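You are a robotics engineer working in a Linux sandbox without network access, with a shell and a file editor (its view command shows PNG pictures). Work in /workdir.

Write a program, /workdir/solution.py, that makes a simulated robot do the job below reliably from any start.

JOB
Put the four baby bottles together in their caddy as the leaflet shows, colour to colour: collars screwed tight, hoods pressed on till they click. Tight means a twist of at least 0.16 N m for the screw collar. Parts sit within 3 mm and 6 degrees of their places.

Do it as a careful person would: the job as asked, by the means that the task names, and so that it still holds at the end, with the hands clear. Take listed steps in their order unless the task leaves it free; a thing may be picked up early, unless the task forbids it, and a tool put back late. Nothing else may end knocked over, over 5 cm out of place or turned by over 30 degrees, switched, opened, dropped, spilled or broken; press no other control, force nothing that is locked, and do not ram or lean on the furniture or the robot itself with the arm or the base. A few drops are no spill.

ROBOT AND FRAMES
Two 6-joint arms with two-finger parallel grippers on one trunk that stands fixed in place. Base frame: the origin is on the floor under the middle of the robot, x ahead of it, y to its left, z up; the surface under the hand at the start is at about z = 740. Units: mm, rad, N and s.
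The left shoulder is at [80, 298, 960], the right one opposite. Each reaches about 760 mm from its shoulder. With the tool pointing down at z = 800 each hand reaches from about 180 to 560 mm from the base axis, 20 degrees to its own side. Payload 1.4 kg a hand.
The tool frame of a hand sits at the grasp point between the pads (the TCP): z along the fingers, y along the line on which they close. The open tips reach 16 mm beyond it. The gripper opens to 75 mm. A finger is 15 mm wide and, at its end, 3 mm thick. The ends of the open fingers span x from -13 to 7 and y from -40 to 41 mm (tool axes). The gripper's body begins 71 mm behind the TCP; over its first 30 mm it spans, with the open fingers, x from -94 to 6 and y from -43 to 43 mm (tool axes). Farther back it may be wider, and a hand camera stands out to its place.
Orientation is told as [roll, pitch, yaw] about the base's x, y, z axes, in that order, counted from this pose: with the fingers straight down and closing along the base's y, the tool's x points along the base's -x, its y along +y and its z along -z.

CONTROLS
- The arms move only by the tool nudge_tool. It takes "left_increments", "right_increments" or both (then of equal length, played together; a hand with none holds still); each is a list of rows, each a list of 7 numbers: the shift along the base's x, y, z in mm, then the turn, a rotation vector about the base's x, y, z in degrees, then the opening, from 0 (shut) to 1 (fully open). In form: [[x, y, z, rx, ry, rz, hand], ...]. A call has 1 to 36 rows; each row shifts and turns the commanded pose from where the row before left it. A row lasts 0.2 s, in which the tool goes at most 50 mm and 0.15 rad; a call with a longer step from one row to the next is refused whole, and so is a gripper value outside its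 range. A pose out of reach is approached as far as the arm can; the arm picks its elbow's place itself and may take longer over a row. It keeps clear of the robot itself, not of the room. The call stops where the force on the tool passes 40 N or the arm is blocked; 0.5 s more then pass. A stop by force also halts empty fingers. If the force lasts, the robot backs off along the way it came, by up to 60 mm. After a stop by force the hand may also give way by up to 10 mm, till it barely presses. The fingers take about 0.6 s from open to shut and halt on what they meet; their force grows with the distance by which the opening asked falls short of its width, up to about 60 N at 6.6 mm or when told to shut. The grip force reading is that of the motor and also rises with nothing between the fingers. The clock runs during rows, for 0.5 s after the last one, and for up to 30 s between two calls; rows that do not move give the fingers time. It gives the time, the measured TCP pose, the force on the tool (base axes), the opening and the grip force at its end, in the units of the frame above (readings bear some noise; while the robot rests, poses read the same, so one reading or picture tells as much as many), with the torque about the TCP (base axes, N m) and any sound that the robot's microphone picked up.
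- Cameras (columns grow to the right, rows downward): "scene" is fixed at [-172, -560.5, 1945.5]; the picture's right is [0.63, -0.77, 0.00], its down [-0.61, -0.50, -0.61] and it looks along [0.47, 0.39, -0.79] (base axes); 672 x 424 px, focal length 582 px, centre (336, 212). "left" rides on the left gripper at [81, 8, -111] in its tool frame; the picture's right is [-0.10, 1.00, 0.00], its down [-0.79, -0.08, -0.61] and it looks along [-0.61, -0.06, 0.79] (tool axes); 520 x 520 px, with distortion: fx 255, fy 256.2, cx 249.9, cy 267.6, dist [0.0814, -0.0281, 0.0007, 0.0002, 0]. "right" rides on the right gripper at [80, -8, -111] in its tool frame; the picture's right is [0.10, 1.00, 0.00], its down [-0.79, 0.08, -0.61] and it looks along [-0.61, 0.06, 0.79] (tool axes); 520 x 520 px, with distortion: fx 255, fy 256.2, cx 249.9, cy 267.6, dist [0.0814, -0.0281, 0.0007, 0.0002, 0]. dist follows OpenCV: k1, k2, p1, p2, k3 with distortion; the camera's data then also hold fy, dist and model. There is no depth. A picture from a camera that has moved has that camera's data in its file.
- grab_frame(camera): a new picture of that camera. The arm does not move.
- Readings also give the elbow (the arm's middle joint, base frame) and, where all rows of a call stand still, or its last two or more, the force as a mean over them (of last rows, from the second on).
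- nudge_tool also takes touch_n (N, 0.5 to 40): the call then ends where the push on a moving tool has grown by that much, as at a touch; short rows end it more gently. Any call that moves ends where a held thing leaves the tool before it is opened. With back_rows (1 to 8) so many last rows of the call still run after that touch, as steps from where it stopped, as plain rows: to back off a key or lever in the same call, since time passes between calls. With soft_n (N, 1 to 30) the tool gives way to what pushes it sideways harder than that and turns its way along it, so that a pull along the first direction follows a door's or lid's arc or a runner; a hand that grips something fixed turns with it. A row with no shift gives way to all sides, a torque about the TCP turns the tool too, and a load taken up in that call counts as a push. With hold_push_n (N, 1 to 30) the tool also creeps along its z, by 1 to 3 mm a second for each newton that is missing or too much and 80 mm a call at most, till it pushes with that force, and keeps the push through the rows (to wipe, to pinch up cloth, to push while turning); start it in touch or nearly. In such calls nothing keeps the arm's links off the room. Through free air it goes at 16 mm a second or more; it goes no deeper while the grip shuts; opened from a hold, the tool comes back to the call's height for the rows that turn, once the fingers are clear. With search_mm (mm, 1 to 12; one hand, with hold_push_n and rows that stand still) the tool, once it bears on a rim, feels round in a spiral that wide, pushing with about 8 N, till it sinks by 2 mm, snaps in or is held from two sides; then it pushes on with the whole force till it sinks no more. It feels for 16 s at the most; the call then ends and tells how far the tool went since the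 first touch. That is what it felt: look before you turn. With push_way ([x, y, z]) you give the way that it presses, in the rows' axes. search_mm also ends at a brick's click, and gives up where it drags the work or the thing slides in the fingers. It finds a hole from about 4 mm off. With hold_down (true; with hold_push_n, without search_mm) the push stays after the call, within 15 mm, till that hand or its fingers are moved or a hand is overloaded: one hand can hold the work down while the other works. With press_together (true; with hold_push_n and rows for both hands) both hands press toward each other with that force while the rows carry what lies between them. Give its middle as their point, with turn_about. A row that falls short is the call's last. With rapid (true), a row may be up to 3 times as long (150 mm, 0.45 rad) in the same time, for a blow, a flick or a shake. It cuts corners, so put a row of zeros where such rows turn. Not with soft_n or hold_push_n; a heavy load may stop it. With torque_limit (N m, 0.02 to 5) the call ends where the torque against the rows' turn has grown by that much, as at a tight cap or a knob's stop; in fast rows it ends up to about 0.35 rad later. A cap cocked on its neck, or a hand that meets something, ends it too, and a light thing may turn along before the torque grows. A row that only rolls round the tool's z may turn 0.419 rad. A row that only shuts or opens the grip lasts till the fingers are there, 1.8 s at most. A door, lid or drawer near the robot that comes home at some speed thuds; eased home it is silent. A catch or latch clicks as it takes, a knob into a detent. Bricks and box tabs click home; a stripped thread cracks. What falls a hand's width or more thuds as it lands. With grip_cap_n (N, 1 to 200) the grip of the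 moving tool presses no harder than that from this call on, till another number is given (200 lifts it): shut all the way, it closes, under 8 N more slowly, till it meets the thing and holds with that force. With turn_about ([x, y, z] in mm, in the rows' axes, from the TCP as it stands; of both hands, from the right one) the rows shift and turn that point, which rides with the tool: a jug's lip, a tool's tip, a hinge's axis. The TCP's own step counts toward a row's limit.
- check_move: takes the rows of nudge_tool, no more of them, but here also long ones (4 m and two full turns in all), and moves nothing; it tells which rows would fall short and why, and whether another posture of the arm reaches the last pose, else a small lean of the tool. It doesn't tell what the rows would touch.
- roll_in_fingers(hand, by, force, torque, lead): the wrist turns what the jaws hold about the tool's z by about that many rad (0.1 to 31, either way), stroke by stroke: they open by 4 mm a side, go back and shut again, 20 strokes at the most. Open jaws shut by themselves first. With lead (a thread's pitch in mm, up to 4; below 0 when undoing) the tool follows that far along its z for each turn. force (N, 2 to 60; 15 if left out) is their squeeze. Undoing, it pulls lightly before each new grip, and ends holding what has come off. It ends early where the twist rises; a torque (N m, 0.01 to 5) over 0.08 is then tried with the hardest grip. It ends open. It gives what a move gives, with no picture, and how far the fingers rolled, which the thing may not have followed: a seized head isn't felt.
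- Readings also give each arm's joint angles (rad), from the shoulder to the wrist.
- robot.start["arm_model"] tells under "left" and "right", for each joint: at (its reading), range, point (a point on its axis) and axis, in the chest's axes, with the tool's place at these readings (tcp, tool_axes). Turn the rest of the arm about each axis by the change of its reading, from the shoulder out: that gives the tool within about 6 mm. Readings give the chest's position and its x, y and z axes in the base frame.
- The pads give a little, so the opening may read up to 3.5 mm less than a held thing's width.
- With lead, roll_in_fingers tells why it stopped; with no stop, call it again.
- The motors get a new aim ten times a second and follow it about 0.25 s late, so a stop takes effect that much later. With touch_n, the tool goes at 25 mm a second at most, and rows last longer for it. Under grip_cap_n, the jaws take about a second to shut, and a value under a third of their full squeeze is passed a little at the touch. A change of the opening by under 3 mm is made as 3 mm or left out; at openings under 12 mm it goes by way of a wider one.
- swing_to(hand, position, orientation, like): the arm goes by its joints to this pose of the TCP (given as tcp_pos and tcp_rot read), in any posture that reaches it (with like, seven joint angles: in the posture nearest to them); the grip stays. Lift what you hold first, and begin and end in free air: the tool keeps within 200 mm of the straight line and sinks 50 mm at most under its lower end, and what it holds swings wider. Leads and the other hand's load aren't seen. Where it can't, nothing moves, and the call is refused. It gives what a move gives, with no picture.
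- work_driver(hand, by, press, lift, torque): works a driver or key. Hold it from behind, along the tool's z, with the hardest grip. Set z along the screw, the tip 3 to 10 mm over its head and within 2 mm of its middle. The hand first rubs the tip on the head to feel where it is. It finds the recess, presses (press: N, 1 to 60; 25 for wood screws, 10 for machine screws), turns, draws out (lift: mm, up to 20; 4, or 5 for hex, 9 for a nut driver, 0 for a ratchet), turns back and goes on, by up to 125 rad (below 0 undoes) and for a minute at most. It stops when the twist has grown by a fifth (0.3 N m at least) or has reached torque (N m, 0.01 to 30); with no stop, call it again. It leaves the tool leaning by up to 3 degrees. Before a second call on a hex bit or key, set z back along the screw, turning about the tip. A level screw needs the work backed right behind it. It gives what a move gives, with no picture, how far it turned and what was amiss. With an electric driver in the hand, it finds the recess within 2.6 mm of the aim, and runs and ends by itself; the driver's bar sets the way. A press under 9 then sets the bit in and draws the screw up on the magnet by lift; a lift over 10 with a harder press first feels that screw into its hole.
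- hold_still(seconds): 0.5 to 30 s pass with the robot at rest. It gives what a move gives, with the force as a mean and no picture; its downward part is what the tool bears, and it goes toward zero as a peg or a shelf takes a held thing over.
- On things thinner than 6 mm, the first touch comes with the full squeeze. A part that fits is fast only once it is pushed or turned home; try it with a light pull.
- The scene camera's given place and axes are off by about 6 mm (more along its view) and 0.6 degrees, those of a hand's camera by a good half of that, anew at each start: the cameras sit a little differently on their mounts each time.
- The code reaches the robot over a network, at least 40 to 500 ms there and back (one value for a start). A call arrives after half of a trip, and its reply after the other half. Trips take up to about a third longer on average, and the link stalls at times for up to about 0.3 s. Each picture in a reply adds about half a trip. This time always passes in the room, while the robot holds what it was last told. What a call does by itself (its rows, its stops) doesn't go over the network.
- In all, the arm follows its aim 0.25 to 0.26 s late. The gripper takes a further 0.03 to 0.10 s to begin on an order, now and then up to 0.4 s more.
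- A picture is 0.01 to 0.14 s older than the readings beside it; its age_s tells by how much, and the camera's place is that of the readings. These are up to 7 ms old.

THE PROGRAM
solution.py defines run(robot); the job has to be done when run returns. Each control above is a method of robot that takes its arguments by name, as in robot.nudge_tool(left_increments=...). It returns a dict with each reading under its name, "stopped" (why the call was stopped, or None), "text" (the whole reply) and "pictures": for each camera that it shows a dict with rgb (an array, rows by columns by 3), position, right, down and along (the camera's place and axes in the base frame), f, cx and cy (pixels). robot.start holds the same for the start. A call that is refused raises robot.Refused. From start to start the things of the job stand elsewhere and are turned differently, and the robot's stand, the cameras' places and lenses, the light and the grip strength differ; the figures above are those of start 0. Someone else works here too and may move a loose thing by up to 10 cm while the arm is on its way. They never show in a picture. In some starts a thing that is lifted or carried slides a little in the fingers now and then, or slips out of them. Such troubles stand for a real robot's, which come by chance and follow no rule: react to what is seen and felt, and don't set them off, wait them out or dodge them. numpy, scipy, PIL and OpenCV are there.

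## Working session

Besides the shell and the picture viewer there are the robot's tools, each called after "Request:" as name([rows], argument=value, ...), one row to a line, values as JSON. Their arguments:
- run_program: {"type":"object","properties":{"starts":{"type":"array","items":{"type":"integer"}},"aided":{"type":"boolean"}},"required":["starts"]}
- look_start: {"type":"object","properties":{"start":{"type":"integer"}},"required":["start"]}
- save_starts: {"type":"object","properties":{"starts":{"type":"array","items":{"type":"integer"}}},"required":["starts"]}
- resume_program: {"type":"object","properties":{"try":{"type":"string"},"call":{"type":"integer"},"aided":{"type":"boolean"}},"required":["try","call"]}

Start 0 reads:
clock: 0.0
left_tcp_pos: [330.6, 268.1, 958.2]
left_tcp_rot: [0.004, -0.002, 0.0]
left_force: [-0.5, 0.0, 0.3]
left_moment: [-0.02, -0.01, 0.02]
left_grip_width: 75.0
left_gripper_force: 0.1
left_joint angles: [0.103, 0.169, 0.0, 1.726, 1.243, 1.574, 0.103]
left_elbow: [123.9, 292.9, 1220.1]
right_tcp_pos: [298.9, -401.0, 954.3]
right_tcp_rot: [-0.011, 0.0, -0.004]
right_force: [-0.1, -0.8, -0.6]
right_moment: [-0.01, 0.02, 0.02]
right_grip_width: 75.0
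right_gripper_force: 0.1
right_joint angles: [-0.339, 0.11, 0.0, 1.812, 1.218, 1.581, -0.335]
right_elbow: [106.0, -315.9, 1221.9]
chest position: [-0.1, -0.1, 960.0]
chest axes: [[1.0, 0.0004, 0.0], [-0.0004, 1.0, 0.0], [0.0, 0.0, 1.0]]
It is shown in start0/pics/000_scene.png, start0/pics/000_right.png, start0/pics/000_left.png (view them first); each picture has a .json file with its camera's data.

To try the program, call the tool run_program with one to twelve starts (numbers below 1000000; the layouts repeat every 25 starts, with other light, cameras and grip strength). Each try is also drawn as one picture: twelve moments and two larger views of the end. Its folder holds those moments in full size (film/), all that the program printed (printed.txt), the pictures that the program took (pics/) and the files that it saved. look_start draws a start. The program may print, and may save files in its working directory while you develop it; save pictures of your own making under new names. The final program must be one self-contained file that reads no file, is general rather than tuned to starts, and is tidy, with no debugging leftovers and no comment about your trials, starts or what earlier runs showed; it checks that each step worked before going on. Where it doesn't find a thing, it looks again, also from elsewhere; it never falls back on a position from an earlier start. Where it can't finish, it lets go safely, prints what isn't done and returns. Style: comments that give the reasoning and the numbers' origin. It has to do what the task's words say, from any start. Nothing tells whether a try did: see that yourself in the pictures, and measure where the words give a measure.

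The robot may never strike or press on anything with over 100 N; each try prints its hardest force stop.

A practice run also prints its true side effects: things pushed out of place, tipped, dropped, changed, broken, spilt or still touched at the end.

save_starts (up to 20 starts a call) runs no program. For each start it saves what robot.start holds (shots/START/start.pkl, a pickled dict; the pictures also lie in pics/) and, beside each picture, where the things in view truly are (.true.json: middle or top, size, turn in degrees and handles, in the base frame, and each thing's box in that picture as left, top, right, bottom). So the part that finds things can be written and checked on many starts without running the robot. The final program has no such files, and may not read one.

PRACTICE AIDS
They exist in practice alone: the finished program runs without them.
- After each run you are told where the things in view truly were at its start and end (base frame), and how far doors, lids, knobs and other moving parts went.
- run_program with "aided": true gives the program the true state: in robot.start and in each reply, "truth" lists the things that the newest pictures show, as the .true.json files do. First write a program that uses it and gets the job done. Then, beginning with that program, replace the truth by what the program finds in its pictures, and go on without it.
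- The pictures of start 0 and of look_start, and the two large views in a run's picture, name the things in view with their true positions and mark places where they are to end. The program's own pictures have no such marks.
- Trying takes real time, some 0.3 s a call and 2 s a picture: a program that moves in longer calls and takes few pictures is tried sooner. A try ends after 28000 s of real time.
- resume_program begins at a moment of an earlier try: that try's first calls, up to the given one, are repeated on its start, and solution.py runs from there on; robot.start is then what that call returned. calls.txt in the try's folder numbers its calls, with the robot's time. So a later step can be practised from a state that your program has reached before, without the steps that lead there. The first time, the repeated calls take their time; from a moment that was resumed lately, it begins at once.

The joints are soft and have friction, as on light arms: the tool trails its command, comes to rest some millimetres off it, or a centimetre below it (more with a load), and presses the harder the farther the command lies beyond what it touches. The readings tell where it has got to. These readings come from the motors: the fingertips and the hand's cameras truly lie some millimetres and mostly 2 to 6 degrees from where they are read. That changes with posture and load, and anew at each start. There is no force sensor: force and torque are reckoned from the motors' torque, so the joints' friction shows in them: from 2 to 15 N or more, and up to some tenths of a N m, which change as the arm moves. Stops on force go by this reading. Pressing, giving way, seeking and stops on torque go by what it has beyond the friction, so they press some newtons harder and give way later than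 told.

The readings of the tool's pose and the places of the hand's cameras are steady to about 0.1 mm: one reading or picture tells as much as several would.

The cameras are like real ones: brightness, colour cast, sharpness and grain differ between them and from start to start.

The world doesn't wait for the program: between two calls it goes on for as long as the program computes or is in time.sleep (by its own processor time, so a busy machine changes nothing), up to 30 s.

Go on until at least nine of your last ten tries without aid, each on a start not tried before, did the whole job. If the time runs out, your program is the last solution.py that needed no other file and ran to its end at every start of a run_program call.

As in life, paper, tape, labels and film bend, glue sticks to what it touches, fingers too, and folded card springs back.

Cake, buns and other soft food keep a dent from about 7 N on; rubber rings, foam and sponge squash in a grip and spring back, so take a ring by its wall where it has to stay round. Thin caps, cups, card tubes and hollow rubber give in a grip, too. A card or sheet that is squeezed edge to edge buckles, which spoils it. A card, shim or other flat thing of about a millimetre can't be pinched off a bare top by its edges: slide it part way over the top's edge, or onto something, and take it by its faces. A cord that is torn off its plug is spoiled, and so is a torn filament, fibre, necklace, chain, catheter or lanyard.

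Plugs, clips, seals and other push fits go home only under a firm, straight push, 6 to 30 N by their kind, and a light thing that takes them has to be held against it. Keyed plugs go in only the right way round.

```bash
cd /workdir; ls -laR . | head -50; cat start0/pics/*.json; nproc; free -g; python3 -c "import numpy, scipy, cv2, PIL; print(numpy.__version__, scipy.__version__, cv2.__version__, PIL.__version__)"; pip list 2>/dev/null | head -60
```

```text
.:
total 16
drwxr-xr-x  4 agent agent 4096 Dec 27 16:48 .
drwxr-xr-x 22 root  root  4096 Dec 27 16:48 ..
drwxr-xr-x  2 agent agent 4096 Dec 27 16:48 pics
drwxr-xr-x  3 agent agent 4096 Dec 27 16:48 start0

./pics:
total 8
drwxr-xr-x 2 agent agent 4096 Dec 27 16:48 .
drwxr-xr-x 4 agent agent 4096 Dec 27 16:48 ..

./start0:
total 12
drwxr-xr-x 3 agent agent 4096 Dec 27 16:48 .
drwxr-xr-x 4 agent agent 4096 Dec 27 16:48 ..
drwxr-xr-x 2 agent agent 4096 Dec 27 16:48 pics

./start0/pics:
total 1060
drwxr-xr-x 2 agent agent   4096 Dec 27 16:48 .
drwxr-xr-x 3 agent agent   4096 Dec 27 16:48 ..
-rw-r--r-- 1 agent agent    273 Jan  1  1970 000_left.json
-rw-r--r-- 1 agent agent 314065 Jan  1  1970 000_left.png
-rw-r--r-- 1 agent agent    276 Jan  1  1970 000_right.json
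-rw-r--r-- 1 agent agent 326499 Jan  1  1970 000_right.png
-rw-r--r-- 1 agent agent    193 Jan  1  1970 000_scene.json
-rw-r--r-- 1 agent agent 420801 Jan  1  1970 000_scene.png
{"position": [250.7, 275.3, 1068.3], "right": [0.098, 0.9952, 0.0035], "down": [0.7856, -0.0795, 0.6135], "along": [0.6109, -0.0574, -0.7897], "f": 255.0, "cx": 249.9, "cy": 267.6, "fy": 256.2, "dist": [0.0814, -0.0281, 0.0007, 0.0002, 0], "model": "radial", "age_s": 0.03}{"position": [218.6, -408.1, 1065.3], "right": [-0.0937, 0.9955, -0.0107], "down": [0.7873, 0.0807, 0.6113], "along": [0.6094, 0.0488, -0.7914], "f": 255.0, "cx": 249.9, "cy": 267.6, "fy": 256.2, "dist": [0.0814, -0.0281, 0.0007, 0.0002, 0], "model": "radial", "age_s": 0.044}{"position": [-172.0, -560.5, 1945.5], "right": [0.6344, -0.773, 0.0], "down": [-0.613, -0.503, -0.6093], "along": [0.471, 0.3865, -0.793], "f": 582.5, "cx": 336.0, "cy": 212.0, "age_s": 0.035}2
               total        used        free      shared  buff/cache   available
Mem:               3           0           3           0           0           3
Swap:              0           0           0
2.3.5 1.16.1 4.12.0 12.3.0
```

View /workdir/start0/pics/000_scene.png

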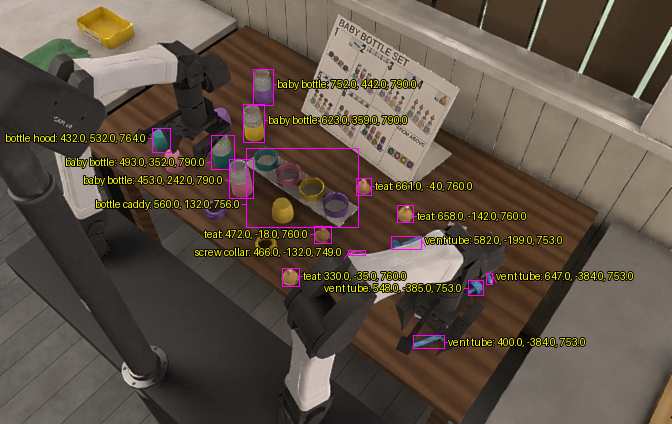

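View /workdir/start0/pics/000_right.png

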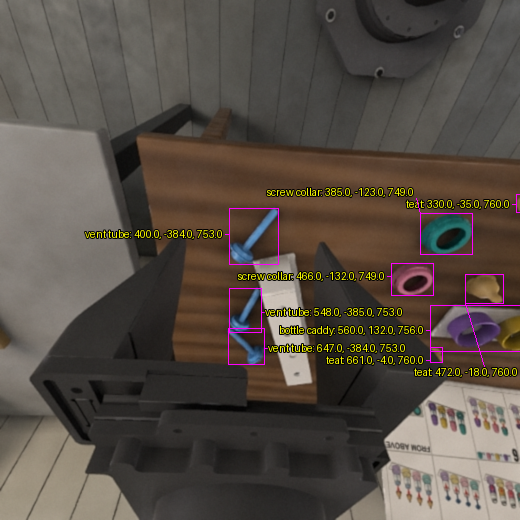

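View /workdir/start0/pics/000_left.png

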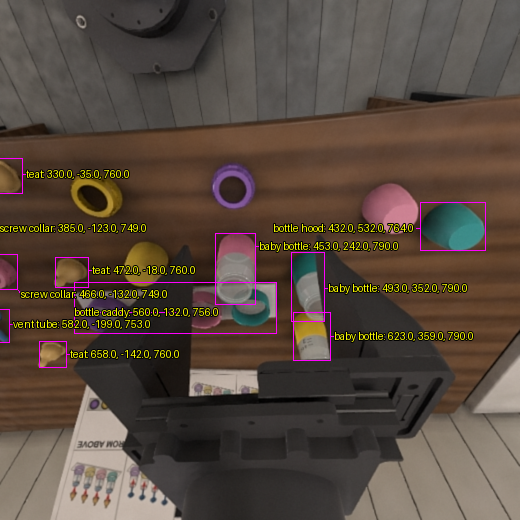

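Request:
save_starts(starts=[0,1,2,3,4,5,6,7,8,9,10,11,12,13,14,15,16,17,18,19])

```text
shots/0: start.pkl, pics/000_scene.true.json, pics/000_right.true.json, pics/000_left.true.json
shots/1: start.pkl, pics/000_scene.true.json, pics/000_right.true.json, pics/000_left.true.json
shots/2: start.pkl, pics/000_scene.true.json, pics/000_right.true.json, pics/000_left.true.json
shots/3: start.pkl, pics/000_scene.true.json, pics/000_right.true.json, pics/000_left.true.json
shots/4: start.pkl, pics/000_scene.true.json, pics/000_right.true.json, pics/000_left.true.json
shots/5: start.pkl, pics/000_scene.true.json, pics/000_right.true.json, pics/000_left.true.json
shots/6: start.pkl, pics/000_scene.true.json, pics/000_right.true.json, pics/000_left.true.json
shots/7: start.pkl, pics/000_scene.true.json, pics/000_right.true.json, pics/000_left.true.json
shots/8: start.pkl, pics/000_scene.true.json, pics/000_right.true.json, pics/000_left.true.json
shots/9: start.pkl, pics/000_scene.true.json, pics/000_right.true.json, pics/000_left.true.json
shots/10: start.pkl, pics/000_scene.true.json, pics/000_right.true.json, pics/000_left.true.json
shots/11: start.pkl, pics/000_scene.true.json, pics/000_right.true.json, pics/000_left.true.json
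shots/12: start.pkl, pics/000_scene.true.json, pics/000_right.true.json, pics/000_left.true.json
shots/13: start.pkl, pics/000_scene.true.json, pics/000_right.true.json, pics/000_left.true.json
shots/14: start.pkl, pics/000_scene.true.json, pics/000_right.true.json, pics/000_left.true.json
shots/15: start.pkl, pics/000_scene.true.json, pics/000_right.true.json, pics/000_left.true.json
shots/16: start.pkl, pics/000_scene.true.json, pics/000_right.true.json, pics/000_left.true.json
shots/17: start.pkl, pics/000_scene.true.json, pics/000_right.true.json, pics/000_left.true.json
shots/18: start.pkl, pics/000_scene.true.json, pics/000_right.true.json, pics/000_left.true.json
shots/19: start.pkl, pics/000_scene.true.json, pics/000_right.true.json, pics/000_left.true.json
```

Request:
look_start(start=1)

```text
clock: 0.0
left_tcp_pos: [359.2, 257.2, 957.4]
left_tcp_rot: [-0.005, 0.003, 0.0]
left_force: [-0.4, 0.4, 0.3]
left_moment: [0.05, -0.02, -0.02]
left_grip_width: 75.0
left_gripper_force: 0.1
left_joint angles: [0.122, 0.286, 0.0, 1.587, 1.271, 1.566, 0.122]
left_elbow: [154.1, 289.0, 1213.1]
right_tcp_pos: [285.5, -424.6, 982.5]
right_tcp_rot: [-0.01, 0.007, 0.002]
right_force: [-0.1, -0.5, -0.2]
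right_moment: [-0.01, 0.01, 0.0]
right_grip_width: 75.0
right_gripper_force: 0.1
right_joint angles: [-0.428, 0.094, 0.0, 1.717, 1.33, 1.583, -0.429]
right_elbow: [100.9, -319.0, 1223.0]
chest position: [0.0, -0.1, 959.9]
chest axes: [[1.0, 0.0004, 0.0], [-0.0004, 1.0, 0.0], [0.0, 0.0, 1.0]]
pictures: runs/002_start1/pics/000_scene.png, runs/002_start1/pics/000_right.png, runs/002_start1/pics/000_left.png
```

```bash
cd /workdir; ls -R shots/0 runs; cat shots/0/pics/000_scene.true.json; echo; cat shots/0/pics/000_right.true.json; echo; cat shots/0/pics/000_left.true.json; python3 -c "
import pickle
d=pickle.load(open('shots/0/start.pkl','rb'))
for k,v in d.items():
    if k=='pictures':
        for c,p in v.items(): print(c,{a:(b if a!='rgb' else b.shape) for a,b in p.items()})
    else: print(k,':',v)
"
```

```text
runs:
002_start1

runs/002_start1:
pics

runs/002_start1/pics:
000_left.json
000_left.png
000_right.json
000_right.png
000_scene.json
000_scene.png

shots/0:
pics
start.pkl

shots/0/pics:
000_left.json
000_left.png
000_left.true.json
000_right.json
000_right.png
000_right.true.json
000_scene.json
000_scene.png
000_scene.true.json
{"time_s": 0.0, "things": [{"name": "bottle caddy", "centre": [560.0, 132.0, 756.0], "size": [335.0, 80.0, 32.0], "yaw": -91.0, "tilt": 0, "foot_top_z": [740.0, 772.0], "box": [246, 148, 358, 227]}, {"name": "baby bottle", "centre": [493.0, 352.0, 790.0], "size": [54.0, 54.0, 100.0], "yaw": -177.0, "tilt": 0, "foot_top_z": [740.0, 840.0], "box": [211, 135, 234, 169]}, {"name": "vent tube", "centre": [548.0, -385.0, 753.0], "size": [41.0, 40.0, 88.0], "yaw": 68.0, "tilt": 78, "foot_top_z": [724.0, 781.0], "box": [468, 280, 483, 295]}, {"name": "teat", "centre": [330.0, -35.0, 760.0], "size": [41.0, 39.0, 40.0], "yaw": 8.0, "tilt": 0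, "foot_top_z": [740.0, 780.0], "box": [282, 268, 299, 286]}, {"name": "baby bottle", "centre": [453.0, 242.0, 790.0], "size": [54.0, 54.0, 100.0], "yaw": 150.0, "tilt": 0, "foot_top_z": [740.0, 840.0], "box": [229, 159, 253, 198]}, {"name": "vent tube", "centre": [647.0, -384.0, 753.0], "size": [41.0, 40.0, 88.0], "yaw": 136.0, "tilt": 78, "foot_top_z": [724.0, 781.0], "box": [486, 273, 492, 284]}, {"name": "teat", "centre": [472.0, -18.0, 760.0], "size": [41.0, 39.0, 40.0], "yaw": 119.0, "tilt": 0, "foot_top_z": [740.0, 780.0], "box": [314, 226, 331, 243]}, {"name": "baby bottle", "centre": [623.0, 359.0, 790.0], "size": [54.0, 54.0, 100.0], "yaw": -49.0, "tilt": 0, "foot_top_z": [740.0, 840.0], "box": [243, 104, 264, 142]}, {"name": "vent tube", "centre": [582.0, -199.0, 753.0], "size": [41.0, 40.0, 88.0], "yaw": -107.0, "tilt": 78, "foot_top_z": [724.0, 781.0], "box": [391, 236, 421, 249]}, {"name": "teat", "centre": [661.0, -4.0, 760.0], "size": [41.0, 39.0, 40.0], "yaw": 149.0, "tilt": 0, "foot_top_z": [740.0, 780.0], "box": [356, 178, 371, 195]}, {"name": "baby bottle", "centre": [752.0, 442.0, 790.0], "size": [54.0, 54.0, 100.0], "yaw": 114.0, "tilt": 0, "foot_top_z": [740.0, 840.0], "box": [253, 69, 273, 105]}, {"name": "vent tube", "centre": [400.0, -384.0, 753.0], "size": [41.0, 40.0, 88.0], "yaw": 55.0, "tilt": 78, "foot_top_z": [724.0, 781.0], "box": [413, 335, 444, 348]}, {"name": "teat", "centre": [658.0, -142.0, 760.0], "size": [41.0, 39.0, 40.0], "yaw": 13.0, "tilt": 0, "foot_top_z": [740.0, 780.0], "box": [397, 205, 413, 222]}, {"name": "screw collar", "centre": [385.0, -123.0, 749.0], "size": [55.0, 55.0, 18.0], "yaw": -92.0, "tilt": 0, "foot_top_z": [740.0, 758.0]}, {"name": "bottle hood", "centre": [432.0, 532.0, 764.0], "size": [55.0, 55.0, 48.0], "yaw":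 -18.0, "tilt": 0, "foot_top_z": [740.0, 788.0], "box": [152, 128, 170, 152]}, {"name": "screw collar", "centre": [466.0, -132.0, 749.0], "size": [55.0, 55.0, 18.0], "yaw": -92.0, "tilt": 0, "foot_top_z": [740.0, 758.0], "box": [348, 250, 365, 255]}]}
{"time_s": 0.0, "things": [{"name": "bottle caddy", "centre": [560.0, 132.0, 756.0], "size": [335.0, 80.0, 32.0], "yaw": -91.0, "tilt": 0, "foot_top_z": [740.0, 772.0], "box": [430, 305, 522, 351]}, {"name": "baby bottle", "centre": [493.0, 352.0, 790.0], "size": [54.0, 54.0, 100.0], "yaw": -177.0, "tilt": 0, "foot_top_z": [740.0, 840.0]}, {"name": "vent tube", "centre": [548.0, -385.0, 753.0], "size": [41.0, 40.0, 88.0], "yaw": 68.0, "tilt": 78, "foot_top_z": [724.0, 781.0], "box": [229, 288, 261, 332]}, {"name": "teat", "centre": [330.0, -35.0, 760.0], "size": [41.0, 39.0, 40.0], "yaw": 8.0, "tilt": 0, "foot_top_z": [740.0, 780.0], "box": [516, 194, 522, 212]}, {"name": "baby bottle", "centre": [453.0, 242.0, 790.0], "size": [54.0, 54.0, 100.0], "yaw": 150.0, "tilt": 0, "foot_top_z": [740.0, 840.0]}, {"name": "vent tube", "centre": [647.0, -384.0, 753.0], "size": [41.0, 40.0, 88.0], "yaw": 136.0, "tilt": 78, "foot_top_z": [724.0, 781.0], "box": [228, 328, 264, 364]}, {"name": "teat", "centre": [472.0, -18.0, 760.0], "size": [41.0, 39.0, 40.0], "yaw": 119.0, "tilt": 0, "foot_top_z": [740.0, 780.0], "box": [465, 274, 503, 303]}, {"name": "baby bottle", "centre": [623.0, 359.0, 790.0], "size": [54.0, 54.0, 100.0], "yaw": -49.0, "tilt": 0, "foot_top_z": [740.0, 840.0]}, {"name": "vent tube", "centre": [582.0, -199.0, 753.0], "size": [41.0, 40.0, 88.0], "yaw": -107.0, "tilt": 78, "foot_top_z": [724.0, 781.0]}, {"name": "teat", "centre": [661.0, -4.0, 760.0], "size": [41.0, 39.0, 40.0], "yaw": 149.0, "tilt": 0, "foot_top_z": [740.0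, 780.0], "box": [430, 347, 442, 362]}, {"name": "baby bottle", "centre": [752.0, 442.0, 790.0], "size": [54.0, 54.0, 100.0], "yaw": 114.0, "tilt": 0, "foot_top_z": [740.0, 840.0]}, {"name": "vent tube", "centre": [400.0, -384.0, 753.0], "size": [41.0, 40.0, 88.0], "yaw": 55.0, "tilt": 78, "foot_top_z": [724.0, 781.0], "box": [229, 208, 278, 264]}, {"name": "teat", "centre": [658.0, -142.0, 760.0], "size": [41.0, 39.0, 40.0], "yaw": 13.0, "tilt": 0, "foot_top_z": [740.0, 780.0]}, {"name": "screw collar", "centre": [385.0, -123.0, 749.0], "size": [55.0, 55.0, 18.0], "yaw": -92.0, "tilt": 0, "foot_top_z": [740.0, 758.0], "box": [420, 213, 472, 254]}, {"name": "bottle hood", "centre": [432.0, 532.0, 764.0], "size": [55.0, 55.0, 48.0], "yaw": -18.0, "tilt": 0, "foot_top_z": [740.0, 788.0]}, {"name": "screw collar", "centre": [466.0, -132.0, 749.0], "size": [55.0, 55.0, 18.0], "yaw": -92.0, "tilt": 0, "foot_top_z": [740.0, 758.0], "box": [391, 263, 433, 295]}]}
{"time_s": 0.0, "things": [{"name": "bottle caddy", "centre": [560.0, 132.0, 756.0], "size": [335.0, 80.0, 32.0], "yaw": -91.0, "tilt": 0, "foot_top_z": [740.0, 772.0], "box": [74, 282, 276, 333]}, {"name": "baby bottle", "centre": [493.0, 352.0, 790.0], "size": [54.0, 54.0, 100.0], "yaw": -177.0, "tilt": 0, "foot_top_z": [740.0, 840.0], "box": [291, 252, 324, 321]}, {"name": "vent tube", "centre": [548.0, -385.0, 753.0], "size": [41.0, 40.0, 88.0], "yaw": 68.0, "tilt": 78, "foot_top_z": [724.0, 781.0]}, {"name": "teat", "centre": [330.0, -35.0, 760.0], "size": [41.0, 39.0, 40.0], "yaw": 8.0, "tilt": 0, "foot_top_z": [740.0, 780.0], "box": [-22, 158, 22, 193]}, {"name": "baby bottle", "centre": [453.0, 242.0, 790.0], "size": [54.0, 54.0, 100.0], "yaw": 150.0, "tilt": 0, "foot_top_z": [740.0, 840.0], "box": [215, 233, 255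, 304]}, {"name": "vent tube", "centre": [647.0, -384.0, 753.0], "size": [41.0, 40.0, 88.0], "yaw": 136.0, "tilt": 78, "foot_top_z": [724.0, 781.0]}, {"name": "teat", "centre": [472.0, -18.0, 760.0], "size": [41.0, 39.0, 40.0], "yaw": 119.0, "tilt": 0, "foot_top_z": [740.0, 780.0], "box": [55, 257, 88, 287]}, {"name": "baby bottle", "centre": [623.0, 359.0, 790.0], "size": [54.0, 54.0, 100.0], "yaw": -49.0, "tilt": 0, "foot_top_z": [740.0, 840.0], "box": [293, 312, 330, 360]}, {"name": "vent tube", "centre": [582.0, -199.0, 753.0], "size": [41.0, 40.0, 88.0], "yaw": -107.0, "tilt": 78, "foot_top_z": [724.0, 781.0], "box": [-22, 309, 9, 342]}, {"name": "teat", "centre": [661.0, -4.0, 760.0], "size": [41.0, 39.0, 40.0], "yaw": 149.0, "tilt": 0, "foot_top_z": [740.0, 780.0]}, {"name": "baby bottle", "centre": [752.0, 442.0, 790.0], "size": [54.0, 54.0, 100.0], "yaw": 114.0, "tilt": 0, "foot_top_z": [740.0, 840.0]}, {"name": "vent tube", "centre": [400.0, -384.0, 753.0], "size": [41.0, 40.0, 88.0], "yaw": 55.0, "tilt": 78, "foot_top_z": [724.0, 781.0]}, {"name": "teat", "centre": [658.0, -142.0, 760.0], "size": [41.0, 39.0, 40.0], "yaw": 13.0, "tilt": 0, "foot_top_z": [740.0, 780.0], "box": [39, 341, 66, 367]}, {"name": "screw collar", "centre": [385.0, -123.0, 749.0], "size": [55.0, 55.0, 18.0], "yaw": -92.0, "tilt": 0, "foot_top_z": [740.0, 758.0], "box": [-22, 215, -11, 241]}, {"name": "bottle hood", "centre": [432.0, 532.0, 764.0], "size": [55.0, 55.0, 48.0], "yaw": -18.0, "tilt": 0, "foot_top_z": [740.0, 788.0], "box": [420, 202, 485, 250]}, {"name": "screw collar", "centre": [466.0, -132.0, 749.0], "size": [55.0, 55.0, 18.0], "yaw": -92.0, "tilt": 0, "foot_top_z": [740.0, 758.0], "box": [-22, 254, 17, 289]}]}stopped : None
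text : clock: 0.0
left_tcp_pos: [330.6, 268.1, 958.2]
left_tcp_rot: [0.004, -0.002, 0.0]
left_force: [-0.5, 0.0, 0.3]
left_moment: [-0.02, -0.01, 0.02]
left_grip_width: 75.0
left_gripper_force: 0.1
left_joint angles: [0.103, 0.169, 0.0, 1.726, 1.243, 1.574, 0.103]
left_elbow: [123.9, 292.9, 1220.1]
right_tcp_pos: [298.9, -401.0, 954.3]
right_tcp_rot: [-0.011, 0.0, -0.004]
right_force: [-0.1, -0.8, -0.6]
right_moment: [-0.01, 0.02, 0.02]
right_grip_width: 75.0
right_gripper_force: 0.1
right_joint angles: [-0.339, 0.11, 0.0, 1.812, 1.218, 1.581, -0.335]
right_elbow: [106.0, -315.9, 1221.9]
chest position: [-0.1, -0.1, 960.0]
chest axes: [[1.0, 0.0004, 0.0], [-0.0004, 1.0, 0.0], [0.0, 0.0, 1.0]]
clock : 0.0
left_tcp_pos : [330.6, 268.1, 958.2]
left_tcp_rot : [0.004, -0.002, 0.0]
left_force : [-0.5, 0.0, 0.3]
left_moment : [-0.02, -0.01, 0.02]
left_grip_width : 75.0
left_gripper_force : 0.1
left_joint angles : [0.103, 0.169, 0.0, 1.726, 1.243, 1.574, 0.103]
left_elbow : [123.9, 292.9, 1220.1]
right_tcp_pos : [298.9, -401.0, 954.3]
right_tcp_rot : [-0.011, 0.0, -0.004]
right_force : [-0.1, -0.8, -0.6]
right_moment : [-0.01, 0.02, 0.02]
right_grip_width : 75.0
right_gripper_force : 0.1
right_joint angles : [-0.339, 0.11, 0.0, 1.812, 1.218, 1.581, -0.335]
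right_elbow : [106.0, -315.9, 1221.9]
chest position : [-0.1, -0.1, 960.0]
chest axes : [[1.0, 0.0004, 0.0], [-0.0004, 1.0, 0.0], [0.0, 0.0, 1.0]]
scene {'position': array([-172. , -560.5, 1945.5]), 'right': array([ 0.6344, -0.773 ,  0.    ]), 'down': array([-0.613 , -0.503 , -0.6093]), 'along': array([ 0.471 ,  0.3865, -0.793 ]), 'f': 582.5, 'cx': 336.0, 'cy': 212.0, 'age_s': 0.035, 'rgb': (424, 672, 3)}
right {'position': array([ 218.6, -408.1, 1065.3]), 'right': array([-0.0937,  0.9955, -0.0107]), 'down': array([0.7873, 0.0807, 0.6113]), 'along': array([ 0.6094,  0.0488, -0.7914]), 'f': 255.0, 'cx': 249.9, 'cy': 267.6, 'fy': 256.2, 'dist': array([ 0.0814, -0.0281,  0.0007,  0.0002,  0.    ]), 'model': 'radial', 'age_s': 0.044, 'rgb': (520, 520, 3)}
left {'position': array([ 250.7,  275.3, 1068.3]), 'right': array([0.098 , 0.9952, 0.0035]), 'down': array([ 0.7856, -0.0795,  0.6135]), 'along': array([ 0.6109, -0.0574, -0.7897]), 'f': 255.0, 'cx': 249.9, 'cy': 267.6, 'fy': 256.2, 'dist': array([ 0.0814, -0.0281,  0.0007,  0.0002,  0.    ]), 'model': 'radial', 'age_s': 0.03, 'rgb': (520, 520, 3)}
arm_model : {'left': {'at': [0.10297, 0.17, 0.0, 1.72648, 1.24337, 1.57481, 0.10315], 'range': [[-2.58309, 3.01942], [-1.53589, 2.05949], [0.0, 0.0], [0.03491, 3.05433], [-1.53589, 1.53589], [0.03491, 3.10669], [-2.05949, 2.05949]], 'point': [[60.0, 300.0, -40.9], [79.9, 297.9, 0.0], [79.9, 297.9, 0.0], [124.3, 293.3, 260.2], [374.3, 267.5, 238.7], [413.7, 263.4, 164.7], [374.5, 267.6, 129.4]], 'axis': [[0.0, 0.0, -1.0], [0.1028, 0.9947, 0.0], [0.0, 0.0, 0.0], [0.1028, 0.9947, 0.0], [0.1028, 0.9947, 0.0], [0.9947, -0.1028, 0.0018], [-0.0022, -0.0038, 1.0]], 'slides': [False, False, False, False, False, False, False], 'tcp': [330.8, 268.1, -1.7], 'tool_axes': [[-1.0, -0.0002, -0.0022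], [-0.0002, 1.0, 0.0038], [0.0022, 0.0038, -1.0]]}, 'right': {'at': [-0.33877, 0.10943, 0.0, 1.8113, 1.21754, 1.58057, -0.33563], 'range': [[-2.58309, 3.01942], [-1.53589, 2.05949], [0.0, 0.0], [0.03491, 3.05433], [-1.53589, 1.53589], [0.03491, 3.10669], [-2.05949, 2.05949]], 'point': [[60.0, -300.0, -40.9], [78.9, -306.6, 0.0], [78.9, -306.6, 0.0], [106.1, -316.2, 262.4], [342.6, -399.5, 234.8], [380.0, -412.8, 160.9], [342.8, -400.0, 125.5]], 'axis': [[0.0, 0.0, 1.0], [0.3323, 0.9432, 0.0], [0.0, 0.0, 0.0], [0.3323, 0.9432, 0.0], [0.3323, 0.9432, 0.0], [-0.9432, 0.3323, -0.0034], [0.0, -0.0103, -0.9999]], 'slides': [False, False, False, False, False, False, False], 'tcp': [298.8, -401.2, -5.5], 'tool_axes': [[-1.0, 0.0031, 0.0], [0.0031, 0.9999, -0.0103], [0.0, -0.0103, -0.9999]]}}
```

Request:
save_starts(starts=[20,21,22,23,24])

```text
shots/20: start.pkl, pics/000_scene.true.json, pics/000_right.true.json, pics/000_left.true.json
shots/21: start.pkl, pics/000_scene.true.json, pics/000_right.true.json, pics/000_left.true.json
shots/22: start.pkl, pics/000_scene.true.json, pics/000_right.true.json, pics/000_left.true.json
shots/23: start.pkl, pics/000_scene.true.json, pics/000_right.true.json, pics/000_left.true.json
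shots/24: start.pkl, pics/000_scene.true.json, pics/000_right.true.json, pics/000_left.true.json
```

```bash
cd /workdir; mkdir -p tmp; cat > tmp/mont.py <<'E'
import cv2,numpy as np,sys
ims=[cv2.imread(f'shots/{i}/pics/000_scene.png') for i in range(25)]
for k in range(0,24,6):
    m=np.vstack([np.hstack(ims[k+2*r:k+2*r+2]) for r in range(3)])
    cv2.imwrite(f'tmp/scenes{k}.png',m)
im=ims[0][0:200,290:480]
cv2.imwrite('tmp/leaf.png',cv2.resize(im,None,fx=5,fy=5,interpolation=cv2.INTER_CUBIC))
E
python3 tmp/mont.py; python3 - <<'E'
import json,glob
for i in range(25):
    t=json.load(open(f'/workdir/shots/{i}/pics/000_scene.true.json'))['things']
    from collections import Counter
    c=[x for x in t if x['name']=='bottle caddy'][0]
    print(i,c['centre'],c['yaw'],c['size'],dict(Counter(x['name'] for x in t)))
E
```

```text
0 [560.0, 132.0, 756.0] -91.0 [335.0, 80.0, 32.0] {'bottle caddy': 1, 'baby bottle': 4, 'vent tube': 4, 'teat': 4, 'screw collar': 2, 'bottle hood': 1}
1 [546.0, 72.0, 756.0] -91.0 [335.0, 80.0, 32.0] {'bottle caddy': 1, 'baby bottle': 4, 'vent tube': 4, 'teat': 4, 'screw collar': 2, 'bottle hood': 1}
2 [538.0, 81.0, 756.0] -97.0 [335.0, 80.0, 32.0] {'bottle caddy': 1, 'baby bottle': 4, 'vent tube': 4, 'teat': 4, 'screw collar': 2, 'bottle hood': 1}
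3 [544.0, -9.0, 756.0] -86.0 [335.0, 80.0, 32.0] {'bottle caddy': 1, 'baby bottle': 4, 'vent tube': 4, 'teat': 4, 'screw collar': 2, 'bottle hood': 1}
4 [532.0, 60.0, 756.0] -90.0 [335.0, 80.0, 32.0] {'bottle caddy': 1, 'baby bottle': 4, 'vent tube': 4, 'teat': 4, 'screw collar': 2, 'bottle hood': 1}
5 [500.0, 122.0, 756.0] 17.0 [335.0, 80.0, 32.0] {'bottle caddy': 1, 'baby bottle': 4, 'vent tube': 4, 'teat': 4, 'screw collar': 2, 'bottle hood': 1}
6 [392.0, -91.0, 756.0] -179.0 [335.0, 80.0, 32.0] {'bottle caddy': 1, 'baby bottle': 4, 'vent tube': 4, 'teat': 4, 'screw collar': 2, 'bottle hood': 1}
7 [532.0, 10.0, 756.0] -90.0 [335.0, 80.0, 32.0] {'bottle caddy': 1, 'baby bottle': 4, 'vent tube': 4, 'teat': 4, 'screw collar': 2, 'bottle hood': 1}
8 [536.0, -75.0, 756.0] -88.0 [335.0, 80.0, 32.0] {'bottle caddy': 1, 'baby bottle': 4, 'vent tube': 4, 'teat': 4, 'screw collar': 2, 'bottle hood': 1}
9 [482.0, 60.0, 756.0] -90.0 [335.0, 80.0, 32.0] {'bottle caddy': 1, 'baby bottle': 4, 'vent tube': 4, 'teat': 4, 'screw collar': 2, 'bottle hood': 1}
10 [612.0, -35.0, 756.0] -80.0 [335.0, 80.0, 32.0] {'bottle caddy': 1, 'baby bottle': 4, 'vent tube': 4, 'teat': 4, 'screw collar': 2, 'bottle hood': 1}
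11 [574.0, 129.0, 756.0] -93.0 [335.0, 80.0, 32.0] {'bottle caddy': 1, 'baby bottle': 4, 'vent tube': 4, 'teat': 4, 'screw collar': 2, 'bottle hood': 1}
12 [482.0, -90.0, 756.0] -90.0 [335.0, 80.0, 32.0] {'bottle caddy': 1, 'baby bottle': 4, 'vent tube': 4, 'teat': 4, 'screw collar': 2, 'bottle hood': 1}
13 [547.0, 109.0, 756.0] 80.0 [335.0, 80.0, 32.0] {'bottle caddy': 1, 'baby bottle': 4, 'vent tube': 4, 'teat': 4, 'screw collar': 2, 'bottle hood': 1}
14 [583.0, -7.0, 756.0] -96.0 [335.0, 80.0, 32.0] {'bottle caddy': 1, 'baby bottle': 4, 'vent tube': 4, 'teat': 4, 'screw collar': 2, 'bottle hood': 1}
15 [532.0, 10.0, 756.0] -90.0 [335.0, 80.0, 32.0] {'bottle caddy': 1, 'baby bottle': 4, 'vent tube': 4, 'teat': 4, 'screw collar': 2, 'bottle hood': 1}
16 [532.0, -40.0, 756.0] -90.0 [335.0, 80.0, 32.0] {'bottle caddy': 1, 'baby bottle': 4, 'vent tube': 4, 'teat': 4, 'screw collar': 2, 'bottle hood': 1}
17 [501.0, 47.0, 756.0] -96.0 [335.0, 80.0, 32.0] {'bottle caddy': 1, 'baby bottle': 4, 'vent tube': 4, 'teat': 4, 'screw collar': 2, 'bottle hood': 1}
18 [520.0, 75.0, 756.0] -89.0 [335.0, 80.0, 32.0] {'bottle caddy': 1, 'baby bottle': 4, 'vent tube': 4, 'teat': 4, 'screw collar': 2, 'bottle hood': 1}
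19 [476.0, -91.0, 756.0] -89.0 [335.0, 80.0, 32.0] {'bottle caddy': 1, 'baby bottle': 4, 'vent tube': 4, 'teat': 4, 'screw collar': 2, 'bottle hood': 1}
20 [510.0, 31.0, 756.0] -78.0 [335.0, 80.0, 32.0] {'bottle caddy': 1, 'baby bottle': 4, 'vent tube': 4, 'teat': 4, 'screw collar': 2, 'bottle hood': 1}
21 [551.0, 63.0, 756.0] -99.0 [335.0, 80.0, 32.0] {'bottle caddy': 1, 'baby bottle': 4, 'vent tube': 4, 'teat': 4, 'screw collar': 2, 'bottle hood': 1}
22 [628.0, -81.0, 756.0] -94.0 [335.0, 80.0, 32.0] {'bottle caddy': 1, 'baby bottle': 4, 'vent tube': 4, 'teat': 4, 'screw collar': 2, 'bottle hood': 1}
23 [495.0, -60.0, 756.0] -90.0 [335.0, 80.0, 32.0] {'bottle caddy': 1, 'baby bottle': 4, 'vent tube': 4, 'teat': 4, 'screw collar': 2, 'bottle hood': 1}
24 [582.0, 60.0, 756.0] -90.0 [335.0, 80.0, 32.0] {'bottle caddy': 1, 'baby bottle': 4, 'vent tube': 4, 'teat': 4, 'screw collar': 2, 'bottle hood': 1}
```

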